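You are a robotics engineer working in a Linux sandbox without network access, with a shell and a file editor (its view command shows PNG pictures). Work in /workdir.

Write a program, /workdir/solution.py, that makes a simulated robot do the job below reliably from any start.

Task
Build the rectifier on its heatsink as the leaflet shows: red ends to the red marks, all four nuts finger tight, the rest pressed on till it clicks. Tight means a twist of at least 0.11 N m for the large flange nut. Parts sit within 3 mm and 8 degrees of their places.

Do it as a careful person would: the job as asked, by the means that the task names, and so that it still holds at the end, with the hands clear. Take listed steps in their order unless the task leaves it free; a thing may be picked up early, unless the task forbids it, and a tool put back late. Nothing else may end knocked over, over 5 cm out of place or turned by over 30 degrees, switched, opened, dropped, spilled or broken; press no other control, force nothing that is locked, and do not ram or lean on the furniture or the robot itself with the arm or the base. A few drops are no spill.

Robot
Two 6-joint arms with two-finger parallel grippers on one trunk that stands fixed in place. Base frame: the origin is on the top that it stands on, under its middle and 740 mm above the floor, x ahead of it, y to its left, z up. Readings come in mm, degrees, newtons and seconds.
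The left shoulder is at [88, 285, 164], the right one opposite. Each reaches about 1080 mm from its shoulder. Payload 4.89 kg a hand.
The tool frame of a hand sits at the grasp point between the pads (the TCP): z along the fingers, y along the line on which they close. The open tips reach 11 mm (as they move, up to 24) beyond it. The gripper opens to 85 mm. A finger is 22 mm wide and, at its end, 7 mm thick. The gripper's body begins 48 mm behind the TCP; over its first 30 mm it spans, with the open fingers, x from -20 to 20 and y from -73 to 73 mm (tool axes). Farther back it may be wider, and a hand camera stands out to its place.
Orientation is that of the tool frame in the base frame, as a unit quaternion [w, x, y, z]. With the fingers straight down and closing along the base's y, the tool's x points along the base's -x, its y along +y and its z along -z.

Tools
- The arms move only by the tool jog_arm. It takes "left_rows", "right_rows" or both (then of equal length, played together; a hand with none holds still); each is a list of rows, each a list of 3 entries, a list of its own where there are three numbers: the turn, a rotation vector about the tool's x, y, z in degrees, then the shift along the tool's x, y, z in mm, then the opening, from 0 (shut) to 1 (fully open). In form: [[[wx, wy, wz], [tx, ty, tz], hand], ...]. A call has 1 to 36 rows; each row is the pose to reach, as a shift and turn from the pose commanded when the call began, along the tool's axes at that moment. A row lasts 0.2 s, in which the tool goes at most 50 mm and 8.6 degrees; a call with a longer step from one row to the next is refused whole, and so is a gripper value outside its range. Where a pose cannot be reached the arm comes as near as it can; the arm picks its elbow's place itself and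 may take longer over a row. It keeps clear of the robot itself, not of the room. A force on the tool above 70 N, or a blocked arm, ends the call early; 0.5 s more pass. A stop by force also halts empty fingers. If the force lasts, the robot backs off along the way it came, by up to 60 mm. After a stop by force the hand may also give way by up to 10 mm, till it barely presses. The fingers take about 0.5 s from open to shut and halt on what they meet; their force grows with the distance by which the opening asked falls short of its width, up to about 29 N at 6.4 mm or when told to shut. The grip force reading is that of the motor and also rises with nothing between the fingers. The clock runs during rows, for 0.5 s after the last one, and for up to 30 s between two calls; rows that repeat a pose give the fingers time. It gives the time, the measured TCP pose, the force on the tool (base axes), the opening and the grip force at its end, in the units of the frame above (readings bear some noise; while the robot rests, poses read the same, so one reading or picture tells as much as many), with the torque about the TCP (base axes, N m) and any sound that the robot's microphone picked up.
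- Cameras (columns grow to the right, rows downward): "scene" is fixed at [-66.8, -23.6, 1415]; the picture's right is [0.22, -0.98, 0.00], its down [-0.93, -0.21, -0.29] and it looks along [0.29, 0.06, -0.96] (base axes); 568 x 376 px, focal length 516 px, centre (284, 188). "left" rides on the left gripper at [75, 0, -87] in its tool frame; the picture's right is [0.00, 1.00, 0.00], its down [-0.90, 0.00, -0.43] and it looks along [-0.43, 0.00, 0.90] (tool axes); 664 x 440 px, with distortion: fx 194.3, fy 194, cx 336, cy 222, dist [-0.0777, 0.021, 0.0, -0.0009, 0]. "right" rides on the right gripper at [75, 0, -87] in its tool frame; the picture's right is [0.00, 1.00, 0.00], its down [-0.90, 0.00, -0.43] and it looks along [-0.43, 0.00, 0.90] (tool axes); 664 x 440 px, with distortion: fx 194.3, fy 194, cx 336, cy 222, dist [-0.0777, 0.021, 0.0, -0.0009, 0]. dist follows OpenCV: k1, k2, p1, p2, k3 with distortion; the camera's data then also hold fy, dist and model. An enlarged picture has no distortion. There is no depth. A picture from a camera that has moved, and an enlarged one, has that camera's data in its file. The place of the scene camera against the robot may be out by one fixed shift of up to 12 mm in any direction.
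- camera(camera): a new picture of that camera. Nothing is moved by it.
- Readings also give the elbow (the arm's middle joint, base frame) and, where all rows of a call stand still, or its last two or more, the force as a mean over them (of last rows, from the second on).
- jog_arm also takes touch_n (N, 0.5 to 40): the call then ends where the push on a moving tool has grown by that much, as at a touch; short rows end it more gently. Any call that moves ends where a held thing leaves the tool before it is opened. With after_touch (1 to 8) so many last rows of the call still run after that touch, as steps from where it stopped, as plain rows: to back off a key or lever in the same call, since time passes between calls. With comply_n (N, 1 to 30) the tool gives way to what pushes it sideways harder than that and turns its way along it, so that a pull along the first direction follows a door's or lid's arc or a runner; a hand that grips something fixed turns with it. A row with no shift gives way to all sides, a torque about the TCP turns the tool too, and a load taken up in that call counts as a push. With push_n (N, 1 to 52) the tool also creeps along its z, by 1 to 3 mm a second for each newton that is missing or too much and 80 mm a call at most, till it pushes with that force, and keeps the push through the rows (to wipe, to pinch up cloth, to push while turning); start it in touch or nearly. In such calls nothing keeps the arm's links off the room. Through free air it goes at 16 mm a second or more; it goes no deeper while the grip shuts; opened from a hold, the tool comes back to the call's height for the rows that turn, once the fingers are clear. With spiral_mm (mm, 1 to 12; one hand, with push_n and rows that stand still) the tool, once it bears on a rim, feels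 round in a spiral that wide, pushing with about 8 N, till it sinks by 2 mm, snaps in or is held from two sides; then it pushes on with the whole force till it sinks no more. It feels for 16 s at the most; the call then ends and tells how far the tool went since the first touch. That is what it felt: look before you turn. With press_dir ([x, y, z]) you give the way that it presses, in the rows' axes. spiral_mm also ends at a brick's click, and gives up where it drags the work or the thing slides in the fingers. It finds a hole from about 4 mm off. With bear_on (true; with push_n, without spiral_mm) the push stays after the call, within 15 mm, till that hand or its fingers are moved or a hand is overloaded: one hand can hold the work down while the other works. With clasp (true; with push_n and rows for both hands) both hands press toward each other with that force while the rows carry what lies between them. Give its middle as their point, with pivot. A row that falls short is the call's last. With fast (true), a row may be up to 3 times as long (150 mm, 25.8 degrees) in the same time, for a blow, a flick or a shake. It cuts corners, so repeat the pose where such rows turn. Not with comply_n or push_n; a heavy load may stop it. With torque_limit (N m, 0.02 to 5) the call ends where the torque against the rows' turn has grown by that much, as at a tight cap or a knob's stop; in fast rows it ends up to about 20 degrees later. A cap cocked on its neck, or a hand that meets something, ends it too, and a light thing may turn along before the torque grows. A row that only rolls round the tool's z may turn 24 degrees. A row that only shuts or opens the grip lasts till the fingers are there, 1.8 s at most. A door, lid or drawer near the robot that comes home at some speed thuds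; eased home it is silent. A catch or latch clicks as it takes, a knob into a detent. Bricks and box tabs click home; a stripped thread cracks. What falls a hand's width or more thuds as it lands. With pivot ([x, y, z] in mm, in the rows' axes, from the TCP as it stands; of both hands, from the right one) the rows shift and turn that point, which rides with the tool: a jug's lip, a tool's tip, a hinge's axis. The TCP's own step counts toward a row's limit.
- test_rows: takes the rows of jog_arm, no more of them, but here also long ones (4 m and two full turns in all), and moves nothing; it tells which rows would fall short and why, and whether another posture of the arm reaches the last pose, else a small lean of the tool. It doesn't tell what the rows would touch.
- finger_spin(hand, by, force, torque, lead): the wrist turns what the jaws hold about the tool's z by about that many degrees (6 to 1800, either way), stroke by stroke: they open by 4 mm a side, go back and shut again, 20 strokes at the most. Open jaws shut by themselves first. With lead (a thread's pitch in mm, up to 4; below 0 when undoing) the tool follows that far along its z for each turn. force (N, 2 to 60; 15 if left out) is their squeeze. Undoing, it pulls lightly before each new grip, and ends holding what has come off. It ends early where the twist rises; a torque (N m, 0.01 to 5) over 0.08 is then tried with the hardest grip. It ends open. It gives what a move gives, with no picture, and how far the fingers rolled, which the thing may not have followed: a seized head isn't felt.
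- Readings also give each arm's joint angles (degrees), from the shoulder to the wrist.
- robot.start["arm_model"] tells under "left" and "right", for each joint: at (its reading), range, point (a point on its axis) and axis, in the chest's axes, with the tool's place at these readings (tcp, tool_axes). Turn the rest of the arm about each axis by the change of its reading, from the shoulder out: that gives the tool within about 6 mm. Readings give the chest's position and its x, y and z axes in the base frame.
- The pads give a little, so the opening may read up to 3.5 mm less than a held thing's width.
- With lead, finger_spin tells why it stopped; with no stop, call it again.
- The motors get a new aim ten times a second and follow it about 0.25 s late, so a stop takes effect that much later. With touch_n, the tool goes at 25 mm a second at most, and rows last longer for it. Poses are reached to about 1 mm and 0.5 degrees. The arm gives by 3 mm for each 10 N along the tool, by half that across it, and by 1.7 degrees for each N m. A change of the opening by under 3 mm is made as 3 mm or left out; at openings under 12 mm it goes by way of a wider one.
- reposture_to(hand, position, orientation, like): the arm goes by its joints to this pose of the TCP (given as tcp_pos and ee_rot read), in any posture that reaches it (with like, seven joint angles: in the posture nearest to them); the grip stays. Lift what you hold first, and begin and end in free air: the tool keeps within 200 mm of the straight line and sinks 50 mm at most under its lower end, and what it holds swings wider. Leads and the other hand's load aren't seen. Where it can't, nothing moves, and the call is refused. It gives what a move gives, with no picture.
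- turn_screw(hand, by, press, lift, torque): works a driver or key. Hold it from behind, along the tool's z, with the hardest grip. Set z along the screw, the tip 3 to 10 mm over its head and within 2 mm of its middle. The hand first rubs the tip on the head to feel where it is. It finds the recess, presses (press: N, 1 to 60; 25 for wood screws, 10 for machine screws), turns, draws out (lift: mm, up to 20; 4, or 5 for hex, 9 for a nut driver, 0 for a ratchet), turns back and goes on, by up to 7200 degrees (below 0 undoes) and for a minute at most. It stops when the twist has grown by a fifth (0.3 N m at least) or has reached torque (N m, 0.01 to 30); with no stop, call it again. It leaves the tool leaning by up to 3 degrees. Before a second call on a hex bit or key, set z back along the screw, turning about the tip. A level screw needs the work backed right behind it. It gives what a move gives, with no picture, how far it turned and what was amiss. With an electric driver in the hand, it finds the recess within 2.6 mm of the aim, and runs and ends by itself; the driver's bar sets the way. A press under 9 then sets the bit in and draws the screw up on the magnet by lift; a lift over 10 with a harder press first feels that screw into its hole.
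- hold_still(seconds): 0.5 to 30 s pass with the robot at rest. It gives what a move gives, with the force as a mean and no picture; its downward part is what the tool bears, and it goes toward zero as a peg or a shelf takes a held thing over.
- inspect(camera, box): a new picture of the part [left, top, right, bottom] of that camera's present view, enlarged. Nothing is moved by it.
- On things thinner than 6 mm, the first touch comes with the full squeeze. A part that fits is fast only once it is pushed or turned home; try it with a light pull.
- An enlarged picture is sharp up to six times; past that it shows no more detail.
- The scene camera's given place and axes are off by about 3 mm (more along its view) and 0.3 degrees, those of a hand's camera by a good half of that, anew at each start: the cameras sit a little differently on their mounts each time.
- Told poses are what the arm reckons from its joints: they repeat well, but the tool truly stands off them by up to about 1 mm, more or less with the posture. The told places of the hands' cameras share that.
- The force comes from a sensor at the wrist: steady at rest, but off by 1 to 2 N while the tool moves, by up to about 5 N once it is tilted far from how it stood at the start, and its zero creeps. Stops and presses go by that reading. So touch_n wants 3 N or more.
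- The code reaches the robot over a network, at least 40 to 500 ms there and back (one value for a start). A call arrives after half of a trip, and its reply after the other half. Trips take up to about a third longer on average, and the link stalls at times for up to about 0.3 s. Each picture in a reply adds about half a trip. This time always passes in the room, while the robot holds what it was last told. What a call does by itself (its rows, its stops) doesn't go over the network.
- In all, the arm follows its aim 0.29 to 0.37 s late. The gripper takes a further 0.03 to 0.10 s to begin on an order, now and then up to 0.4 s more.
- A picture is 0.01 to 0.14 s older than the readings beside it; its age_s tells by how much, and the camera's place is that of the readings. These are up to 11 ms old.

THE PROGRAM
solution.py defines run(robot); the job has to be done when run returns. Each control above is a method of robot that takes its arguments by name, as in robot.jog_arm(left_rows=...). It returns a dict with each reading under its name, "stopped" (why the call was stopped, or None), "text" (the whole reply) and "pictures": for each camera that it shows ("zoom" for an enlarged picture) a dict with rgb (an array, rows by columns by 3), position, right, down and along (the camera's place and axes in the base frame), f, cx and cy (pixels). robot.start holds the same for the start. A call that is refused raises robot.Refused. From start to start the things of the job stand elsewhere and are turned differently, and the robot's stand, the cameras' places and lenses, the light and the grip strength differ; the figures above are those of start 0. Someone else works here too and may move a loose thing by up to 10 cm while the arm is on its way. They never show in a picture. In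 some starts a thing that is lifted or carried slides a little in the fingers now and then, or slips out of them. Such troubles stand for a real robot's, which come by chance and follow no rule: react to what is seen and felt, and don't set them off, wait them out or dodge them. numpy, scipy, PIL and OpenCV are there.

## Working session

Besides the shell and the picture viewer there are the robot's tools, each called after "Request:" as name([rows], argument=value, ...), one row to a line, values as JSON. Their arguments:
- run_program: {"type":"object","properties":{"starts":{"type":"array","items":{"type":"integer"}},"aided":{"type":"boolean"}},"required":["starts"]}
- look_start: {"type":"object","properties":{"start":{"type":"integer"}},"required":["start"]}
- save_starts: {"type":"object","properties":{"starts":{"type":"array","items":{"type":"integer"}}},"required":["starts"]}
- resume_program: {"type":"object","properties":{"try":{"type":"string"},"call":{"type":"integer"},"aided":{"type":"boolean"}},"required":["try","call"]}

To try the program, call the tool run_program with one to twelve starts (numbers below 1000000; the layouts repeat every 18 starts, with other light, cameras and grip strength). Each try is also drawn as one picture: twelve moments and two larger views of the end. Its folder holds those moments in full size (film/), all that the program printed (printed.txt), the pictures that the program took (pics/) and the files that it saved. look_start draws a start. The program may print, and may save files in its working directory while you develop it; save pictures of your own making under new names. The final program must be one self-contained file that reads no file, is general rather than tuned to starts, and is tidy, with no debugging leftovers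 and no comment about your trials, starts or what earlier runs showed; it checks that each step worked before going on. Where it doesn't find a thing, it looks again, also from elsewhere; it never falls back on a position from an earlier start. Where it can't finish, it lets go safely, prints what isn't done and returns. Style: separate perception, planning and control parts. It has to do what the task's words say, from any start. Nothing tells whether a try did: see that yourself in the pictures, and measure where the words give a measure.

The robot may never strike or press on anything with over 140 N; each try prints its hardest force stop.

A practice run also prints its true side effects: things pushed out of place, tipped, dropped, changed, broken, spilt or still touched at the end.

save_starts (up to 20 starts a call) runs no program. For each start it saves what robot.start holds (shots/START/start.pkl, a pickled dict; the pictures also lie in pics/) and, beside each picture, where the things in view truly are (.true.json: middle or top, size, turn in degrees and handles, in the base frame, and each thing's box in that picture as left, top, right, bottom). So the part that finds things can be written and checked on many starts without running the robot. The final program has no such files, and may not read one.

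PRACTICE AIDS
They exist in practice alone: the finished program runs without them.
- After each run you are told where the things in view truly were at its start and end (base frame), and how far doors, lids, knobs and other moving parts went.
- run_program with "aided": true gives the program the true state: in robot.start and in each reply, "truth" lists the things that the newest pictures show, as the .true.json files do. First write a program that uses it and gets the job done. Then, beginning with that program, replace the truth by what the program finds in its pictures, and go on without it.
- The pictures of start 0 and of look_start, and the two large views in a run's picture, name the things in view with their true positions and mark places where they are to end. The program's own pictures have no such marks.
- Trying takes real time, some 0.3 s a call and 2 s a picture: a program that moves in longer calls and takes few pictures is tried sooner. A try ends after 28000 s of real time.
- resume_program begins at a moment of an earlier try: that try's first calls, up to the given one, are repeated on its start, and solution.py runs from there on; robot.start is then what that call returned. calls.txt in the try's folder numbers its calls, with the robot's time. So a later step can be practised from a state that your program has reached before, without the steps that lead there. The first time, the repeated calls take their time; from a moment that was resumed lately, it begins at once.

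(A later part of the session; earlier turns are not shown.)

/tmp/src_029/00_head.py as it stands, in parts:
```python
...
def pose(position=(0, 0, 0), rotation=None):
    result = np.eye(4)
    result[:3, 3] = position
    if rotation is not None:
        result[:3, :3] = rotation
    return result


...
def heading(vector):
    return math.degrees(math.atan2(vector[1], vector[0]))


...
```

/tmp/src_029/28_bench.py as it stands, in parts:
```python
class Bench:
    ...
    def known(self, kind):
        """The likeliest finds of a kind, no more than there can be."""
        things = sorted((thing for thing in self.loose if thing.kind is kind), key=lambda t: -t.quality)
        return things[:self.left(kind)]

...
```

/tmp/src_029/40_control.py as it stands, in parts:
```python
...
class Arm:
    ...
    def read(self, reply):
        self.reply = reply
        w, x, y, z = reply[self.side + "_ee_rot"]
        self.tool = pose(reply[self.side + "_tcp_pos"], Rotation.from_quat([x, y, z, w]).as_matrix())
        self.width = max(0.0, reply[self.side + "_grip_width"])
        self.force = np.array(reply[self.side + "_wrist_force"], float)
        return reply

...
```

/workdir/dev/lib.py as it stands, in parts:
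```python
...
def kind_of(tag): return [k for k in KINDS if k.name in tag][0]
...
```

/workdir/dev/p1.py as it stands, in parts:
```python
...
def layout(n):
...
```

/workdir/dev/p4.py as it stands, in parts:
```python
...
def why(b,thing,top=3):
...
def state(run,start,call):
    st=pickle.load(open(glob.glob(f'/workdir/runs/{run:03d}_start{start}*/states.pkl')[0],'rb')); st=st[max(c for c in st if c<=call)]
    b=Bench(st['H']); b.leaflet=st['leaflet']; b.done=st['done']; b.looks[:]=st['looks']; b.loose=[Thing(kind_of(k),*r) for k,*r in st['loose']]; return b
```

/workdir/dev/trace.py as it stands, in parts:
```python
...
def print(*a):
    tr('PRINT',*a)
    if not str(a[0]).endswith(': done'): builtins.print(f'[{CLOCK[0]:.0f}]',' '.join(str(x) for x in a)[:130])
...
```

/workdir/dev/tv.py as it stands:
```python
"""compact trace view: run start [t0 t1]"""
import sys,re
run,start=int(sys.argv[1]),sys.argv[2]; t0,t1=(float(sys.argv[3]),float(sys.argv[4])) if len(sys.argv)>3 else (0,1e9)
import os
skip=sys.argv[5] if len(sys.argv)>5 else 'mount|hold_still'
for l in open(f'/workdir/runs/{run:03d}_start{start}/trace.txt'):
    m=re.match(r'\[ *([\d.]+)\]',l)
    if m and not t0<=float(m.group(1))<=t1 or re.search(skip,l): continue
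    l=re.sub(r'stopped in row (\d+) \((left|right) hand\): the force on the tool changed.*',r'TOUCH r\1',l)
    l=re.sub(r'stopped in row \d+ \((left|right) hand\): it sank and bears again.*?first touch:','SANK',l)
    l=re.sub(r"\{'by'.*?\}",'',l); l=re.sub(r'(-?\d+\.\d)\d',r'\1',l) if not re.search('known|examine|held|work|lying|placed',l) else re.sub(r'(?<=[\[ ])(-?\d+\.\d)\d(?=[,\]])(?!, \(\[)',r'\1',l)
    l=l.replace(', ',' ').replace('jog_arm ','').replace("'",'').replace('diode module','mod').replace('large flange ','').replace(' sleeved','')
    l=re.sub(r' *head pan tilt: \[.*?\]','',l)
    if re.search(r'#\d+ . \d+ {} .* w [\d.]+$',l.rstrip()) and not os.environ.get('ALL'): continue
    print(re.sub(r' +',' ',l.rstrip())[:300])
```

```bash
cd /workdir; python3 dev/tv.py 29 124 230 700 | cut -c1-330 | head -80; cat dev/sv.py
```

```text
[ 231.5] examine 69 mod [394.8 -54.4 17.8] (0.87 ([0.6 -0.4 0.3] [0.0 -0.0 -0.0]) up [0.0 -0.0 1.0])
[ 231.5] move second mod mod [395.4 -54.8 18.2] right park 0 grip 0 open 50 cost 0.8 lean 0 final
[ 233.5] lying 70 0.75 ([0.0 0.1 -0.0] [-0.0 -0.0 -0.0])
[ 237.2] #131 r 6 {touch_n: 7.0} [395.3 -54.6 30.6] F [0.0 0.0 0.3] w 50.4
[ 240.6] held 71 0.74 ([-0.6 0.0 0.1] [-0.0 0.2 -0.0])
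[ 246.1] work 72 0.83 1529 ([0.3 -1.6 0.3] [0.0 0.0 -0.0]) [314.8 124.3 45.8]
[ 246.1] held 73 0.7 ([0.2 -0.0 1.9] [-0.0 0.1 0.0])
[ 249.3] held 74 0.79 ([-0.2 0.0 0.6] [-0.0 0.1 -0.0])
[ 249.3] work 74 0.82 1259 ([-0.0 0.0 -0.0] [-0.0 0.0 -0.0]) [314.7 124.4 45.7]
[ 261.2] #142 r 3 {push_n: 28.0 spiral_mm: 3} [315.0 161.5 79.6] F [0.1 -0.6 0.9] w 34.1 SANK [0.8 0.9 -1.2] heard: snap
[ 264.0] PRINT second mod: done
[ 264.0] == attempt snubber capacitor after call 144
[ 264.0] move snubber capacitor snubber capacitor [446.3 59.2 12.9] right park 0 grip 0 open 47 cost 0.5 lean 0 final
[ 267.1] examine 75 snubber capacitor [446.3 59.2 12.9] (0.87 ([-1.8 0.0 0.1] [0.0 -0.0 0.7]) up [0.0 -0.0 1.0])
[ 267.1] move snubber capacitor snubber capacitor [444.5 59.2 13.0] right park 0 grip 0 open 47 cost 0.1 lean 0 final
[ 269.2] lying 76 0.76 ([0.1 -0.0 0.1] [0.0 -0.0 -0.0])
[ 272.7] #150 r 5 {touch_n: 7.0} [444.6 59.2 35.2] F [-0.4 0.0 0.3] w 47.3
[ 275.3] held 77 0.58 ([-0.0 0.0 -0.1] [-0.1 -0.2 0.1])
[ 278.8] work 78 0.82 2000 ([1.0 0.3 0.2] [-0.0 0.0 0.0]) [315.8 124.8 46.0]
[ 278.8] held 79 0.61 ([0.0 0.0 -0.1] [-0.0 -0.0 0.0])
[ 281.8] held 80 0.64 ([-0.1 -0.0 0.1] [0.0 -0.0 -0.0])
[ 281.8] work 80 0.85 247 ([-0.1 -0.2 -0.1] [0.0 -0.0 -0.2]) [315.6 124.6 45.8]
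[ 291.5] #161 r 3 {push_n: 28.0 spiral_mm: 3} [279.9 203.0 81.0] F [-0.5 -1.2 2.7] w 30.7 SANK [0.1 0.0 -5.6] heard: snap
[ 294.3] PRINT snubber capacitor: done
[ 294.3] == attempt thermal switch after call 163
[ 294.3] move thermal switch thermal switch [470.1 -144.1 9.6] right park 0 grip 4 open 32 cost 0.2 lean 0 final
[ 298.3] examine 81 thermal switch [470.1 -144.1 9.6] (0.87 ([0.3 -0.7 0.0] [0.0 -0.0 1.7]) up [-0.0 0.0 1.0])
[ 298.3] move thermal switch thermal switch [470.5 -144.8 9.7] right park 0 grip 4 open 32 cost 0.1 lean 0 final
[ 300.1] lying 82 0.86 ([-0.0 -0.2 0.2] [0.0 -0.0 0.0])
[ 303.6] #169 r 5 {touch_n: 7.0} [470.8 -145.0 34.0] F [0.1 -0.4 0.9] w 31.7
[ 306.6] held 83 0.67 ([-0.2 0.0 0.0] [-0.2 -0.3 -0.0])
[ 310.2] work 84 0.76 1457 ([-0.0 0.2 0.2] [-0.0 0.0 0.2]) [315.5 124.8 46.1]
[ 310.2] held 85 0.69 ([-0.0 0.0 0.0] [-0.1 -0.1 -0.0])
[ 313.2] held 86 0.76 ([-0.1 0.0 0.1] [-0.0 -0.0 -0.0])
[ 313.2] work 86 0.79 265 ([-0.0 0.1 -0.0] [0.0 -0.0 0.0]) [315.5 125.0 46.0]
[ 323.9] #180 r 3 {push_n: 28.0 spiral_mm: 3} [350.3 45.6 80.0] F [0.1 -0.7 2.0] w 15.6 SANK [-0.6 -1.7 -1.1] heard: snap
[ 326.4] PRINT thermal switch: done
[ 326.4] == attempt red link after call 182
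[ 326.4] PRINT red link: no way to take the red link
[ 326.4] == attempt red link after call 182
[ 339.9] plan view 87 right [386.1 125.0 389.8] 0 [ 116. -195.] [515. 546.] 6
[ 339.9] known boot0.94@104,59 sens0.88@291,-68 nut0.92@179,-260 nut0.90@210,-186 nut0.90@381,-193 boot0.61@335,258 blac0.83@509,442 rest0.81@290,336 nut0.86@175,-27 leaflet [525.0 140.0] unseen 0.17
[ 348.3] plan view 94 right [164.8 124.2 389.7] 0 [ -6. -333.] [575. 546.] 12
[ 348.3] known boot0.94@104,59 sens0.88@291,-68 nut0.92@179,-260 nut0.90@210,-186 boot0.61@335,258 blac0.83@509,442 rest0.81@290,336 nut0.86@175,-27 nut0.92@378,-192 leaflet [522.6 145.0] unseen 0.07
[ 360.4] plan view 107 right [276.1 4.8 389.9] 0 [ -46. -415.] [735. 546.] 12
[ 360.4] known boot0.94@104,59 nut0.92@179,-260 boot0.61@335,258 rest0.81@290,336 blac0.83@511,442 sens0.89@289,-67 nut0.91@379,-192 nut0.87@208,-185 nut0.90@176,-27 leaflet [522.6 145.0] unseen 0.06
[ 377.0] plan view 120 right [165.8 245.1 389.7] 180 [ -86. -233.] [477. 767.] 12
[ 377.0] known boot0.94@104,59 nut0.92@179,-260 boot0.61@335,258 rest0.81@290,336 blac0.83@511,442 sens0.89@289,-67 nut0.91@381,-194 nut0.90@210,-186 nut0.91@178,-27 leaflet [522.6 145.0] unseen 0.06
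[ 401.9] plan view 133 left [167.3 605.8 391.0] 0 [-83. 226.] [638. 767.] 6
[ 401.9] known boot0.94@104,59 nut0.92@179,-260 boot0.61@335,258 rest0.81@290,336 sens0.89@289,-67 nut0.91@381,-194 nut0.90@210,-186 nut0.91@178,-27 blac0.81@491,441t164 leaflet [522.6 145.0] unseen 0.06
[ 418.1] plan view 140 left [165.7 -234.8 389.6] 0 [ -86. -435.] [635. 286.] 9
[ 418.1] known boot0.94@104,59 nut0.92@179,-260 boot0.61@335,258 rest0.81@290,336 nut0.90@210,-186 blac0.81@491,441t164 sens0.87@289,-69 nut0.88@379,-193 nut0.88@177,-28 leaflet [522.6 145.0] unseen 0.05
[ 434.4] plan view 150 left [165.8 605.2 390.1] 90 [-83. 286.] [717. 767.] 6
[ 434.4] known boot0.94@104,59 nut0.92@179,-260 boot0.61@335,258 rest0.81@290,336 nut0.90@210,-186 sens0.87@289,-69 nut0.88@379,-193 nut0.88@177,-28 blac0.89@512,441 leaflet [522.6 145.0] unseen 0.05
[ 449.8] plan view 157 left [166.0 -234.9 390.1] 90 [ -86. -435.] [714. 5.] 6
[ 449.8] known boot0.94@104,59 boot0.61@335,258 rest0.81@290,336 nut0.90@210,-186 nut0.88@379,-193 blac0.89@512,441 sens0.89@291,-68 nut0.90@179,-27 nut0.89@179,-260 leaflet [522.6 145.0] unseen 0.05
[ 460.5] plan view 164 left [165.7 -234.8 390.1] -90 [ -86. -435.] [715. 65.] 6
[ 460.5] known boot0.94@104,59 boot0.61@335,258 rest0.81@290,336 nut0.90@210,-186 blac0.89@512,441 sens0.89@291,-68 nut0.90@179,-27 nut0.89@378,-192 nut0.90@176,-259 leaflet [522.6 145.0] unseen 0.05
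[ 460.5] PRINT red link: no red link is in sight
[ 460.5] == attempt red link after call 282
[ 468.1] plan view 171 left [166.2 -235.1 389.9] -180 [ -86. -413.] [436. 306.] 6
[ 468.1] known boot0.94@104,59 boot0.61@335,258 rest0.81@290,336 blac0.89@512,441 sens0.89@291,-68 nut0.89@177,-26 nut0.89@380,-191 nut0.89@209,-184 nut0.91@178,-258 leaflet [522.6 145.0] unseen 0.05
[ 479.9] plan view 178 left [165.9 -114.4 390.1] 0 [ -86. -433.] [436. 407.] 8
[ 479.9] known boot0.94@104,59 boot0.61@335,258 rest0.81@290,336 blac0.89@512,441 sens0.89@291,-68 nut0.89@177,-26 nut0.89@209,-184 nut0.91@178,-258 nut0.90@379,-193 blac0.61@279,347t157 leaflet [522.6 145.0] unseen 0.05
[ 490.3] plan view 187 left [165.9 -114.5 389.8] 90 [ -86. -433.] [715. 346.] 9
[ 490.3] known boot0.94@104,59 boot0.61@335,258 rest0.81@290,336 blac0.89@512,441 nut0.89@209,-184 blac0.61@279,347t157 sens0.87@291,-67 nut0.89@381,-192 nut0.89@178,-27 nut0.92@179,-260 leaflet [525.0 140.0] unseen 0.05
[ 506.8] plan view 197 left [165.0 245.4 389.9] 180 [-85. -73.] [436. 507.] 6
[ 506.8] known boot0.94@104,59 boot0.61@335,258 rest0.81@290,336 blac0.89@512,441 nut0.89@209,-184 sens0.87@291,-67 nut0.89@381,-192 nut0.92@179,-260 nut0.92@177,-25 leaflet [525.0 140.0] unseen 0.05
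[ 515.7] plan view 204 left [165.3 -115.4 390.0] -90 [ -66. -433.] [715. 185.] 9
[ 515.7] known boot0.61@335,258 rest0.81@290,336 blac0.89@512,441 nut0.89@209,-184 nut0.92@179,-260 nut0.92@177,-25 sens0.90@288,-67 boot0.93@103,60 nut0.89@378,-191 leaflet [525.6 145.0] unseen 0.05
[ 524.6] plan view 214 left [165.9 -235.5 389.9] 0 [ 34. -413.] [634. 286.] 9
[ 524.6] known boot0.61@335,258 rest0.81@290,336 blac0.89@512,441 nut0.89@209,-184 nut0.92@179,-260 sens0.87@289,-68 boot0.91@104,58 nut0.89@379,-193 nut0.89@177,-28 leaflet [525.6 145.0] unseen 0.05
[ 536.8] plan view 224 left [166.0 -115.1 389.4] 180 [ -86. -433.] [476. 426.] 12
[ 536.8] known boot0.61@335,258 blac0.89@512,441 nut0.92@179,-260 sens0.87@289,-68 boot0.90@105,61 nut0.90@380,-191 nut0.94@177,-26 nut0.93@210,-184 rest0.61@292,338 leaflet [525.6 145.0] unseen 0.05
[ 554.6] plan view 237 left [165.3 -234.7 390.1] 90 [ 14. -435.] [ 714. -195.] 3
[ 554.6] known boot0.61@335,258 blac0.89@512,441 sens0.87@289,-68 boot0.90@105,61 nut0.90@380,-191 nut0.94@177,-26 nut0.93@210,-184 rest0.61@292,338 nut0.89@179,-260 leaflet [525.6 145.0] unseen 0.05
[ 563.5] plan view 241 left [165.7 -234.8 390.0] -90 [ -86. -435.] [715. 65.] 6
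[ 563.5] known boot0.61@335,258 blac0.89@512,441 boot0.90@105,61 nut0.94@177,-26 nut0.93@210,-184 rest0.61@292,338 sens0.85@288,-67 nut0.89@378,-192 nut0.92@176,-259 leaflet [525.6 145.0] unseen 0.05
[ 563.5] PRINT red link: no red link is in sight
[ 563.5] == attempt red link after call 373
"""show logged views with overlays: run start n1 n2 ..."""
exec(open('/workdir/dev/lib.py').read())
L=log_of(int(sys.argv[1]),int(sys.argv[2])); ims=[]; N=[int(a) for a in sys.argv[3:]]; K={k.name:k for k in KINDS}
for n in N:
    e=L[n]; v=mkview(e); items=[]
    for name,d in e['calls']:
        if name in('examine','lying','held','placed'): items.append((K[d['kind']].shape,d['pose'] if d['pose'] is not None else d['start']))
        if name=='work': items.append((assembly_shape(d['done']),d['pose']))
    ims.append(overlay(v,items,covers=hand_cover(v)))
sheet(ims,'a.png',cols=min(3,len(N)) if len(N)!=4 else 2,scale=0.7 if len(N)>2 else 1,labels=[f"{n} {L[n]['tag']}" for n in N])
```

View /workdir/runs/029_start124/film.png

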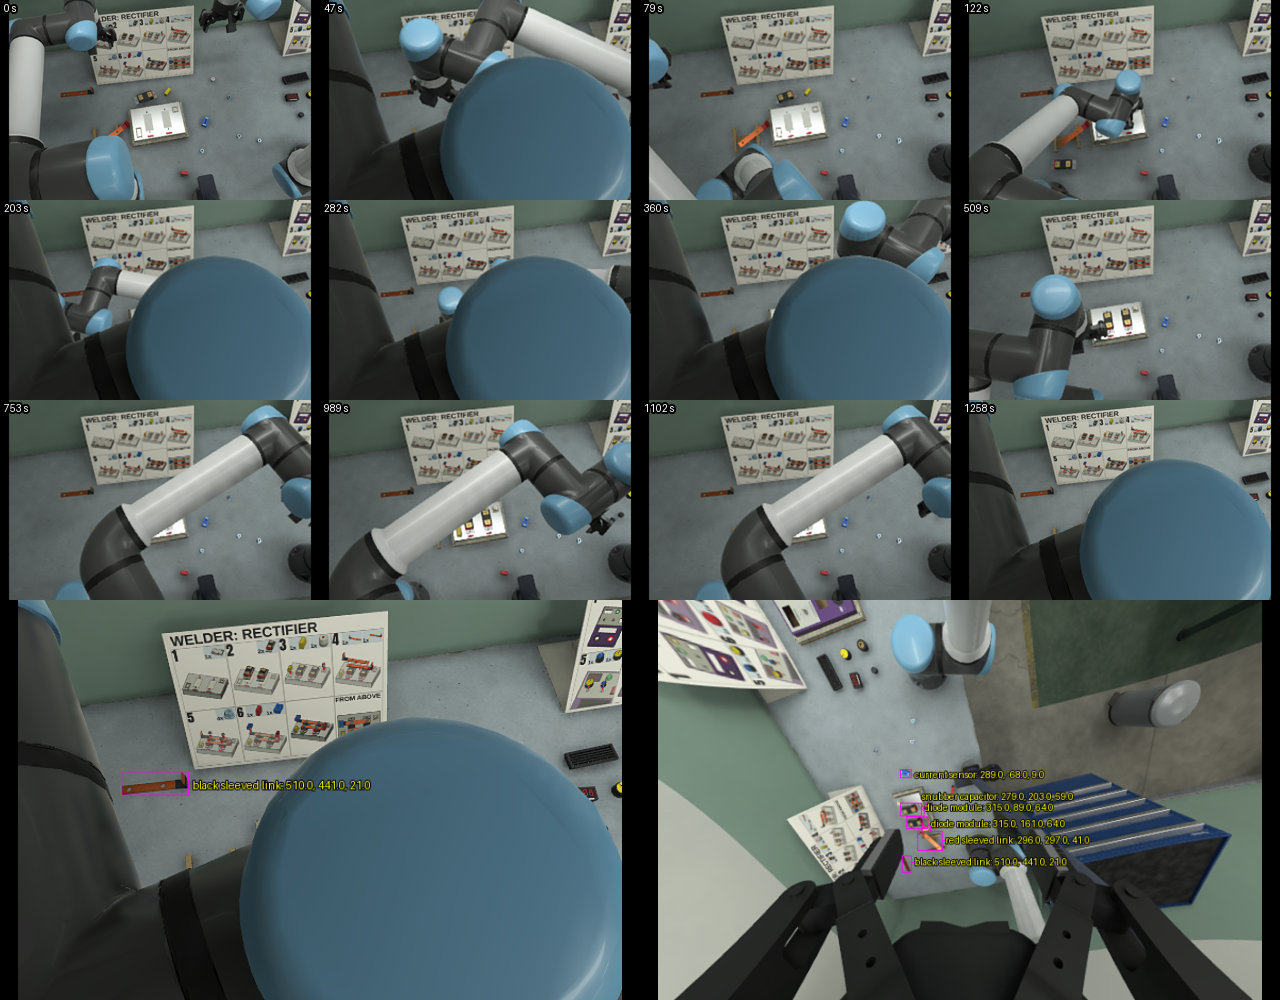

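```bash
cd /workdir; grep -n "known\|SEARCH\|examine\|move " runs/029_start124/trace.txt | grep -o "^[0-9]*:\[ *[0-9.]*\]\|red[0-9.]*@[-0-9,t]*\|boot0.[0-7][0-9]*@[-0-9,t]*\|rest[0-9.]*@[-0-9,t]*" | tr '\n' ' ' | fold -w 230 | head -30; echo; cat > dev/q6.py <<'E'
exec(open('/workdir/dev/p4.py').read())
b=state(29,124,181)
for t in b.loose: print(t.kind.name,t.middle,t.pose[2,:3],heading(t.pose[:3,0]),t.quality)
b.done=4
t=b.known(kind_of('red sleeved link'))[0]; why(b,t,8)
b2=layout(16); t=b2.known(kind_of('red sleeved link'))[0]; print(t.middle,t.pose[2,:3],heading(t.pose[:3,0])); b2.done=4;why(b2,t,8)
E
python3 dev/q6.py
```

```text
6:[  21.7] rest0.60@292,336 8:[  31.5] rest0.67@291,336 boot0.61@327,256 10:[  49.1] rest0.75@294,335 boot0.61@335,258 16:[  82.0] boot0.61@335,258 red0.79@293,294t16 rest0.81@290,336 18:[  82.0] 19:[  97.4] 20:[  97.4] 31:[ 134.1
] 32:[ 149.4] 35:[ 159.5] 38:[ 192.0] boot0.61@335,258 red0.79@293,294t16 rest0.81@290,336 39:[ 192.0] 40:[ 204.6] 41:[ 204.6] 47:[ 228.0] 48:[ 231.5] 49:[ 231.5] 60:[ 264.0] 61:[ 267.1] 62:[ 267.1] 73:[ 294.3] 74:[ 298.3] 75:[ 29
8.3] 89:[ 339.9] boot0.61@335,258 rest0.81@290,336 91:[ 348.3] boot0.61@335,258 rest0.81@290,336 93:[ 360.4] boot0.61@335,258 rest0.81@290,336 95:[ 377.0] boot0.61@335,258 rest0.81@290,336 97:[ 401.9] boot0.61@335,258 rest0.81@290
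,336 99:[ 418.1] boot0.61@335,258 rest0.81@290,336 101:[ 434.4] boot0.61@335,258 rest0.81@290,336 103:[ 449.8] boot0.61@335,258 rest0.81@290,336 105:[ 460.5] boot0.61@335,258 rest0.81@290,336 109:[ 468.1] boot0.61@335,258 rest0.81
@290,336 111:[ 479.9] boot0.61@335,258 rest0.81@290,336 113:[ 490.3] boot0.61@335,258 rest0.81@290,336 115:[ 506.8] boot0.61@335,258 rest0.81@290,336 117:[ 515.7] boot0.61@335,258 rest0.81@290,336 119:[ 524.6] boot0.61@335,258 res
t0.81@290,336 121:[ 536.8] boot0.61@335,258 rest0.61@292,338 123:[ 554.6] boot0.61@335,258 rest0.61@292,338 125:[ 563.5] boot0.61@335,258 rest0.61@292,338 129:[ 571.2] boot0.61@335,258 rest0.61@292,338 131:[ 579.2] boot0.61@335,25
8 rest0.61@292,338 red0.59@279,347t157 133:[ 589.7] boot0.61@335,258 rest0.61@292,338 red0.59@279,347t157 135:[ 597.1] boot0.61@335,258 red0.59@279,347t157 rest0.59@293,338 136:[ 597.1] 137:[ 611.0] 140:[ 620.0] 143:[ 652.6] boot0
.61@335,258 rest0.66@291,336 145:[ 659.2] boot0.61@335,258 red0.71@298,299t18 rest0.77@291,336 146:[ 659.2] 147:[ 670.8] 150:[ 680.4] 155:[ 713.0] rest0.77@291,336 boot0.61@327,256 157:[ 718.5] rest0.77@291,336 boot0.61@327,256 15
9:[ 725.0] rest0.77@291,336 boot0.61@327,256 161:[ 740.7] rest0.77@291,336 boot0.61@327,256 163:[ 745.7] rest0.77@291,336 boot0.61@327,256 165:[ 754.7] rest0.77@291,336 boot0.61@327,256 167:[ 762.3] rest0.77@291,336 boot0.61@327,2
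56 169:[ 771.8] rest0.77@291,336 boot0.61@327,256 171:[ 778.8] rest0.77@291,336 boot0.61@327,256 175:[ 788.3] rest0.77@291,336 boot0.61@327,256 177:[ 797.3] rest0.77@291,336 boot0.61@327,256 179:[ 807.2] rest0.77@291,336 boot0.61@
327,256 181:[ 813.6] rest0.77@291,336 boot0.61@327,256 183:[ 818.4] rest0.77@291,336 boot0.61@327,256 185:[ 827.7] rest0.77@291,336 boot0.61@327,256 187:[ 835.3] rest0.77@291,336 boot0.61@327,256 189:[ 843.4] rest0.77@291,336 boot
0.61@327,256 191:[ 849.6] rest0.77@291,336 boot0.61@327,256 195:[ 857.9] rest0.77@291,336 boot0.61@327,256 197:[ 867.4] rest0.77@291,336 boot0.61@327,256 199:[ 876.9] rest0.77@291,336 boot0.61@327,256 201:[ 883.0] rest0.77@291,336
 boot0.61@327,256 203:[ 887.9] rest0.77@291,336 boot0.61@327,256 205:[ 897.1] rest0.77@291,336 boot0.61@327,256 207:[ 902.4] rest0.77@291,336 boot0.61@327,256 209:[ 910.5] rest0.77@291,336 boot0.61@327,256 211:[ 916.9] rest0.77@29
1,336 boot0.61@327,256 215:[ 925.0] rest0.77@291,336 boot0.61@327,256 217:[ 934.4] rest0.77@291,336 boot0.61@327,256 219:[ 942.8] rest0.77@291,336 boot0.61@327,256 221:[ 947.2] rest0.77@291,336 boot0.61@327,256 223:[ 951.9] rest0.
77@291,336 boot0.61@327,256 225:[ 961.0] rest0.77@291,336 boot0.61@327,256 227:[ 968.3] rest0.77@291,336 boot0.61@327,256 229:[ 976.5] rest0.77@291,336 boot0.61@327,256 231:[ 982.8] rest0.77@291,336 boot0.61@327,256 235:[ 991.1] r
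est0.77@291,336 boot0.61@327,256 237:[1000.3] rest0.77@291,336 boot0.61@327,256 239:[1008.6] rest0.77@291,336 boot0.61@327,256 241:[1013.1] rest0.77@291,336 boot0.61@327,256 243:[1018.0] rest0.77@291,336 boot0.61@327,256 245:[1027
.4] rest0.77@291,336 boot0.61@327,256 247:[1034.9] rest0.77@291,336 boot0.61@327,256 249:[1043.2] rest0.77@291,336 boot0.61@327,256 251:[1049.5] rest0.77@291,336 boot0.61@327,256 255:[1057.7] rest0.77@291,336 boot0.61@327,256 257:
[1067.0] rest0.77@291,336 boot0.61@327,256 259:[1075.2] rest0.77@291,336 boot0.61@327,256 261:[1080.1] rest0.77@291,336 boot0.61@327,256 263:[1085.6] rest0.77@291,336 boot0.61@327,256 265:[1094.9] rest0.77@291,336 boot0.61@327,256
 267:[1102.3] rest0.77@291,336 boot0.61@327,256 269:[1110.3] rest0.77@291,336 boot0.61@327,256 271:[1116.7] rest0.77@291,336 boot0.61@327,256 275:[1124.7] rest0.77@291,336 boot0.61@327,256 277:[1133.8] rest0.77@291,336 boot0.61@32
7,256 279:[1142.3] rest0.77@291,336 boot0.61@327,256 281:[1146.9] rest0.77@291,336 boot0.61@327,256 283:[1152.3] rest0.77@291,336 boot0.61@327,256 285:[1161.7] rest0.77@291,336 boot0.61@327,256 287:[1169.2] rest0.77@291,336 boot0.
61@327,256 289:[1177.4] rest0.77@291,336 boot0.61@327,256 291:[1183.2] rest0.77@291,336 boot0.61@327,256 295:[1191.3] rest0.77@291,336 boot0.61@327,256 297:[1200.8] rest0.77@291,336 boot0.61@327,256 299:[1209.3] rest0.77@291,336 b
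oot0.61@327,256 301:[1214.1] rest0.77@291,336 boot0.61@327,256 303:[1219.6] rest0.77@291,336 boot0.61@327,256 305:[1228.7] rest0.77@291,336 boot0.61@327,256 307:[1236.0] rest0.77@291,336 boot0.61@327,256 309:[1244.2] rest0.77@291,
336 boot0.61@327,256 311:[1250.3] rest0.77@291,336 boot0.61@327,256 
thermal switch [ 470.15 -144.12    9.65] [-0.  0.  1.] -0.9772501728143139 0.7317565277377059
terminal boot [103.58  59.24  13.75] [ 0. -0.  1.] 162.81231726184515 0.9433807505383466
large flange nut [175.87 -26.79   5.5 ] [0. 0. 1.] 27.879029541930585 0.8894278949841284
current sensor [290.55 -68.03   8.5 ] [-0. -0.  1.] 58.06595329522124 0.8751156623412236
large flange nut [ 178.54 -259.57    5.5 ] [0. 0. 1.] 14.374731351384293 0.9161819842658337
large flange nut [ 210.16 -185.74    5.5 ] [0. 0. 1.] 14.451976020891813 0.8988676385171424
large flange nut [ 380.53 -193.16    5.5 ] [0. 0. 1.] 35.38895482653832 0.8963656233526487
terminal boot [334.93 257.99  13.75] [-0. -0.  1.] 32.553392123860704 0.6132442288339095
black sleeved link [509.44 442.17  21.09] [0. 0. 1.] -93.1979415117618 0.834892770292392
red sleeved link [293.3  294.25  30.47] [-0.23  0.15  0.96] -54.056367148282376 0.7901923808200245
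link rest [290.08 335.56   3.65] [-0.01 -0.01  1.  ] 89.13018145696635 0.8070650208277
   heatsink [316. 125.] thing [293. 294.  30.] 34 201 ok 0
      -3.6 right 1 1 -45 [266.  41.  79.  50.  53.] -1.6 0 32
      -3.6 right 1 -1 45 [266.  41.  43.  50.  53.] -1.6 0 32
      -5.4 left 0 1 -45 [ 98. 172. 122. 326.  53.] -3.4 0 38
      -5.4 left 0 -1 45 [ 98. 172. 122. 326.  53.] -3.4 0 38
      -5.4 right 0 -1 45 [ 84. 139. 137. 127.  53.] -3.4 0 38
      -6.0 left 0 1 -30 [156. 170. 121. 322.  53.] -4.0 0 25
      -6.0 right 0 1 -30 [132. 148. 136. 127.  53.] -4.0 0 25
      -6.0 left 0 -1 30 [156. 170. 121. 322.  53.] -4.0 0 25
[296.83 298.4   33.1 ] [-0.19  0.18  0.97] -55.66615410876387
   heatsink [315. 124.] thing [297. 298.  33.] 32 217 ok 2
      0.1 right 1 1 -45 [265.  35.  76.  42.  53.] 2.1 0 35
      0.1 right 1 -1 45 [265.  35.  39.  42.  53.] 2.1 0 35
      -0.7 left 0 1 -60 [ 38. 176. 121. 349.  53.] 1.3 0 51
      -0.7 left 0 -1 60 [ 38. 176. 121. 349.  53.] 1.3 0 51
      -0.7 right 1 1 -30 [250.  76.  91.  86.  53.] 1.3 0 21
      -0.7 right 1 -1 30 [250.  76.  62. 105.  53.] 1.3 0 21
      -1.8 left 0 1 -30 [158. 170. 121. 321.  53.] 0.2 0 23
      -1.8 right 0 1 -30 [133. 146. 134. 128.  53.] 0.2 0 23
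```

```bash
cd /workdir; cat src/26_find.py
```

```text
def ramp(value, zero, one):
    return np.clip((value - zero) / (one - zero), 0, 1)


def colour_maps(rgb, bench):
    """For each colour of the parts, how well every pixel agrees with it (0 to 1)."""
    red, green, blue = cv2.split(np.log((rgb + 4) / (bench + 4)).astype(np.float32))
    light = np.maximum(np.maximum(red, green), blue)
    tint, hue = cv2.cartToPolar(red - green, blue - green, angleInDegrees=True)

    def hued(middle, width, least):
        return ramp(np.abs(wrap(hue - middle)), width + 3, width - 3) * ramp(tint, 0.6 * least, 1.2 * least)

    pale = ramp(tint, 0.24, 0.14)
    maps = {"red": hued(5, 24, 0.28), "yellow": hued(-90, 13, 0.5), "blue": hued(140, 28, 0.34),
            "wood": hued(-63, 12, 0.22), "white": pale * ramp(light, 0.12, 0.3),
            "black": ramp(tint, 0.4, 0.25) * ramp(light, -0.2, -0.55),
            "thing": ramp(np.hypot(tint / 0.06, light / 0.2), 0.7, 1.3)}
    glare = (np.maximum(0.5 * ramp(light, 0.35, 0.55), 0.8 * ramp(rgb[..., 0], 225, 245))
             * (1 - np.maximum(maps["red"], maps["yellow"])))
    maps["copper"] = np.maximum(hued(-38, 16, 0.26), glare)
    maps["brass"] = np.maximum(hued(-66, 14, 0.18), glare)
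    maps["steel"] = np.maximum(hued(145, 35, 0.085) * ramp(tint, 0.55, 0.4), 0.8 * maps["white"])
    maps["blank"] = maps["white"]
    maps["hole"] = np.maximum(ramp(light, -0.15, -0.45), 0.4 * maps["steel"])
    return maps


class Thing:
    """A part of some kind at a pose. `quality` tells how well the pictures bore it out.
    A `stray` was found by a search, and need not lie flat on the bench."""

    def __init__(self, kind, where, quality=1.0, stray=False):
        self.kind, self.pose, self.quality, self.stray = kind, where, quality, stray

    @property
    def middle(self):
        return apply(self.pose, self.kind.shape.middle)

    @property
    def hull(self):
        return apply(self.pose, self.kind.shape.hull)


def tip_over(up):
    """The least rotation that makes a direction point straight up."""
    axis = np.cross(up, Z)
    return turn((unit(axis) if axis.any() else X) * angle_between(up, Z))


def resting(kind, up, yaw, spot):
    """The pose of a part that lies with one direction up, its middle straight over a spot."""
    rotation = turn(Z * yaw) @ tip_over(up)
    middle = rotation @ kind.shape.middle
    return pose(spot - [middle[0], middle[1], (kind.shape.hull @ rotation[2]).min()], rotation)


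def nearest_lie(kind, where):
    """The direction that points up when a part is laid down with the least turn from a pose."""
    up = where[2, :3]
    if up[2] > 0.7:
        return Z
    lies = [turn(Z * yaw) @ lie for lie in kind.ups for yaw in range(0, 360, kind.period or 10)]
    return max(lies, key=lambda lie: lie @ up)


def laid_down(kind, where, view):
    """The nearest pose in which a part rests on the bench, on the same line of sight."""
    shape = kind.shape
    rotation = tip_over(where[:3, :3] @ nearest_lie(kind, where)) @ where[:3, :3]
    height = ((shape.middle - shape.hull) @ rotation[2]).max()
    middle = view.on_level(view.project(apply(where, shape.middle)), height)
    return pose(middle - rotation @ shape.middle, rotation)


def stencils(shape, where, project, size):
    """How a shape looks from above: a mask for each of its colours, and one for all of it."""
    patches = [(apply(where, solid.points), solid.colour) for solid in shape.solids]
    patches.sort(key=lambda patch: round(patch[0][:, 2].mean()))
    patches += [(apply(where, mark.points), mark.colour) for mark in shape.marks
                if mark.colour and where[2, :3] @ mark.normal > 0.7]
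    colours = list({colour for _, colour in patches})
    labels = np.zeros(size, np.uint8)
    for points, colour in patches:
        fill(labels, project(points), 1 + colours.index(colour))
    return {colour: labels == 1 + k for k, colour in enumerate(colours) if colour}, labels > 0


CLEAR_FIND, LEAST_FIND = 0.75, 0.5


class Finder:
    """Finds the parts in a plan view. `free` is where they are still looked for."""

    def __init__(self, plan, spheres, fixtures=()):
        self.plan = plan
        hidden = (~plan.seen).astype(np.uint8)
        for *centre, radius in spheres[spheres[:, 2] + spheres[:, 3] < plan.eye[2] - 30]:
            sight = unit(centre - plan.eye)
            across = unit(np.cross(sight, Y))
            rim = circle(radius, sides=12) @ np.array([across, np.cross(sight, across)])
            fill(hidden, plan.project(centre + rim), 1)
        for shape, where in hand_cover(plan):
            for solid in shape.solids:
                fill(hidden, plan.project(apply(where, solid.points)), 1)
        self.open = hidden == 0
        self.free = self.open.copy()
        for shape, where in fixtures:
            self.block_out(shape, where, 3.0)
        self.maps = colour_maps(plan.smooth, bench_colour(plan.smooth, self.free))

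    def block_out(self, shape, where, margin=2.0):
        mask = np.zeros(self.free.shape, np.uint8)
        for solid in shape.solids:
            fill(mask, self.plan.project(apply(where, solid.points)), 1)
        self.free &= ~grown(mask, round(margin / self.plan.pixel_size))

    def keep_to(self, outline):
        mask = np.zeros(self.free.shape, np.uint8)
        fill(mask, self.plan.project(outline), 1)
        self.free &= mask > 0

    def shows(self, points, mask=None):
        """Which of the points lie in the part of the picture that is open to view."""
        pixels = self.plan.project(points)
        mask = self.open if mask is None else mask
        inside = self.plan.contains(pixels) & (points[..., 2] < self.plan.eye[2])
        column, row = np.where(inside[..., None], pixels, 0).round().astype(int).transpose(-1, *range(pixels.ndim - 1))
        return inside & mask[row, column]

    def misses(self, thing):
        """Whether the spot of a thing is in clear view, and it is not there."""
        return self.shows(thing.hull, self.free).all() and self.agreement(thing.kind, thing.pose) < 0.25

    def blobs(self, colour, usable, least_width=0):
        """Areas (mm^2), middles, half sizes and masks of the patches of a colour, largest first."""
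        mask = ((self.maps[colour] > 0.55) & usable).astype(np.uint8)
        mask = cv2.morphologyEx(mask, cv2.MORPH_CLOSE, np.ones((3, 3), np.uint8))
        size = round(least_width / self.plan.pixel_size / 2) * 2 + 1
        mask = cv2.morphologyEx(mask, cv2.MORPH_OPEN, np.ones((size, size), np.uint8))
        _, labels, stats, _ = cv2.connectedComponentsWithStats(mask)
        for k in 1 + np.argsort(-stats[1:, 4]):
            yield (stats[k, 4] * self.plan.pixel_size ** 2, stats[k, :2] + stats[k, 2:4] // 2,
                   stats[k, 2:4].max() / 2, lambda k=k: labels == k)

    def heatsink(self, done):
        """The fit of the heatsink with the parts of so many steps, by its two red marks, or None."""
        marks = [self.plan.on_level(middle, HEATSINK_TOP) for area, middle, *_
                 in self.blobs("red", self.open) if 110 < area < 420]
        fits = []
        for a, b in itertools.permutations(marks, 2):
            if abs(np.linalg.norm(b - a) - 72) < 6:
                start = pose((a + b) / 2, turn(Z * heading(b - a))) @ pose((0, 57, 0))
                fits.append(fit_pose([self.plan], assembly_shape(done), start,
                                     spread((4, 4, 0.5), (0.1, 0.1, 3)), covers=hand_cover))
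        best = max(fits, key=lambda fit: fit.share, default=None)
        return best if best and best.share > 0.45 and best.count > 200 else None

    def parts(self, kinds, tumbled):
        """The parts of these kinds that lie on the bench. Those of a tumbled kind may lie any
        way up. Clear finds come first, doubtful ones share out what is left."""
        found, doubtful = [], []
        for colour, rivals in itertools.groupby(kinds, lambda kind: kind.colour):
            rivals, untried = list(rivals), np.ones_like(self.free)
            lies = [(kind, up) for kind in rivals for up in kind.ups
                    if up is Z or kind in tumbled or kind.unsteady]
            for _ in range(12):
                blobs = self.blobs(colour, self.free & untried, rivals[0].least_width)
                area, middle, half, mask = next(blobs, (0,) * 4)
                if area < rivals[0].least_area:
                    break
                thing = self.identify(lies, middle, half)
                if thing and thing.quality > CLEAR_FIND:
                    found.append(thing)
                    self.block_out(thing.kind.shape, thing.pose)
                else:
                    doubtful += [thing] if thing else []
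                    untried &= ~mask()
        for thing in sorted(doubtful, key=lambda thing: -thing.quality * thing.kind.shape.radius ** 0.1):
            if self.agreement(thing.kind, thing.pose) > 0.3:
                found.append(thing)
                self.block_out(thing.kind.shape, thing.pose)
        return found

    def _evidence(self, colour, middle, half):
        """A cut-out round a pixel: 1 for the colour, -1 against it, 0 where that isn't known."""
        cut = [cv2.remap(image, pixel_grid(2 * half, 2 * half) + np.float32(middle - half), None,
                         cv2.INTER_NEAREST) for image in (self.maps[colour], self.free.view(np.uint8))]
        return (2 * cut[0] - 1) * cut[1]

    def identify(self, lies, middle, half):
        """The part that best explains a patch round a pixel, given as (kind, up) what it may be."""
        radius = lies[0][0].shape.radius / self.plan.pixel_size
        if half > 3 * radius:
            return None
        things = [self.refine(kind, where) for kind, where in self._guesses(lies, middle, half)]
        best = max(things, key=lambda thing: thing.quality + 0.06 * (thing.pose[2, 2] > 0.9))
        return best if best.quality > LEAST_FIND else None

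    def _guesses(self, lies, middle, half):
        """The few resting poses that explain the colours round a pixel best."""
        radius = lies[0][0].shape.radius / self.plan.pixel_size
        step = max(1, round(radius / 22))
        size = round(1.25 * radius / step) + 3
        play = round(min(half, radius) * 0.6 / step) + 3
        reach = size + play

        @functools.lru_cache(maxsize=None)
        def evidence(colour):
            return cv2.resize(self._evidence(colour, middle, reach * step), (2 * reach, 2 * reach),
                              interpolation=cv2.INTER_AREA)

        guesses = []
        for kind, up in lies:
            height = apply(resting(kind, up, 0, np.zeros(3)), kind.shape.middle)[2]
            spot = self.plan.on_level(middle, height) * (1, 1, 0)
            for yaw in kind.yaws(up, 400):
                masks, whole = stencils(kind.shape, resting(kind, up, yaw, spot),
                                        lambda p: (self.plan.project(p) - middle + 0.5) / step + size - 0.5,
                                        (2 * size, 2 * size))
                masks = {colour: mask.astype(np.float32) for colour, mask in masks.items()}
                score = sum(cv2.matchTemplate(evidence(colour), mask, cv2.TM_CCORR)
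                            for colour, mask in masks.items())
                _, gain, _, corner = cv2.minMaxLoc(score)
                pixel = middle + (np.array(corner) - play) * step
                guesses.append((gain, kind, tuple(up), yaw, self.plan.on_level(pixel, height) * (1, 1, 0)))
        guesses.sort(key=lambda guess: -guess[0])
        chosen = []
        for gain, kind, up, yaw, spot in guesses:
            period = (kind.period or 1) if abs(up[2]) > 0.99 else 360
            if (gain >= guesses[0][0] - 0.3 * abs(guesses[0][0]) and len(chosen) < 6
                    and not any(kind is k and up == u and abs(wrap(yaw - y, period)) < 25
                                for k, u, y, _ in chosen)):
                chosen.append((kind, up, yaw, spot))
        return [(kind, resting(kind, np.array(up), yaw, spot)) for kind, up, yaw, spot in chosen]

    def refine(self, kind, start):
        """The part fitted near a pose: lying flat, or else propped on something."""
        reach = min(12.0, max(4.0, kind.shape.radius / 9 / self.plan.pixel_size))
        reaches = (reach, 0.7 * reach, *FINE_REACHES[2:])
        flat = fit_pose([self.plan], kind.shape, start, spread((4, 4, 0.3), (0.3, 0.3, 8)), reaches, hand_cover)
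        fits = [(flat.share, flat)]
        if kind.shape.radius > 40:
            free = fit_pose([self.plan], kind.shape, flat.pose, spread((8, 8, 8), (8, 8, 8)), reaches, hand_cover)
            fits.append((free.share - 0.06, free))
        share, fit = max(fits, key=lambda pair: pair[0])
        return Thing(kind, fit.pose, math.sqrt(max(share, 0) * self.agreement(kind, fit.pose)))

    def agreement(self, kind, where):
        """How well the colours on and round a part agree with a pose of it (0 to 1)."""
        middle = self.plan.project(apply(where, kind.shape.middle)).round()
        half = round(1.4 * kind.shape.radius / self.plan.pixel_size) + 8
        masks, whole = stencils(kind.shape, where, lambda p: self.plan.project(p) - middle + half,
                                (2 * half, 2 * half))
        evidence = {colour: self._evidence(colour, middle, half) for colour in {*masks, kind.colour}}
        known = evidence[kind.colour] != 0
        if not any(mask.any() for mask in masks.values()) or known[whole].mean() < 0.6:
            return 0.0
        shares = [(mask.sum() ** 0.5, 0.5 + 0.5 * evidence[colour][mask].mean())
                  for colour, mask in masks.items() if mask.any()]
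        weights, shares = np.array(shares).T
        inside = np.exp(np.average(np.log(0.1 + 0.9 * shares), weights=weights))
        distance = cv2.distanceTransform((~whole).view(np.uint8), cv2.DIST_L2, 3) * self.plan.pixel_size
        around = np.maximum(evidence[kind.colour][(distance > 1.5) & (distance < 5)], 0).mean()
        return float(np.clip(inside - (0.5 if kind.colour == "black" else 1.2) * around, 0, 1))


class LeafletFinder:
    """Gathers, picture by picture, where the lower edge of the leaflet behind the heatsink runs."""

    def __init__(self, heatsink):
        self.frames = [heatsink @ pose((0, distance, -HEATSINK_TOP), turn(Z * yaw))
                       for yaw in range(-9, 10) for distance in range(140, 270, 3)]
        self.along = np.arange(-380, 381, 5.0)
        self.votes = np.zeros((len(self.frames), len(self.along)))

    def add(self, finder):
        line = self.along[:, None] * X
        sides = []
        for offsets in ((3, 7, 14), (-3, -7, -14)):
            points = [np.array([apply(frame, line + Y * offset) for frame in self.frames]) for offset in offsets]
            sides.append((np.mean([lookup(finder.maps["thing"], finder.plan.project(p)) for p in points], 0),
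                          finder.shows(points[-1])))
        (behind, open_behind), (before, open_before) = sides
        self.votes += (behind - before - 0.35) * open_behind * open_before

    def best(self):
        """The pose of the middle of that edge, or None while too little of it was seen."""
        sums = cv2.boxFilter(self.votes, -1, (round(LEAFLET_WIDTH / 5) + 1, 1), normalize=False,
                             borderType=cv2.BORDER_CONSTANT) - np.abs(self.along) / 1000
        row, column = np.unravel_index(sums.argmax(), sums.shape)
        return self.frames[row] @ pose(self.along[column] * X) if sums.max() > 8 else None
```

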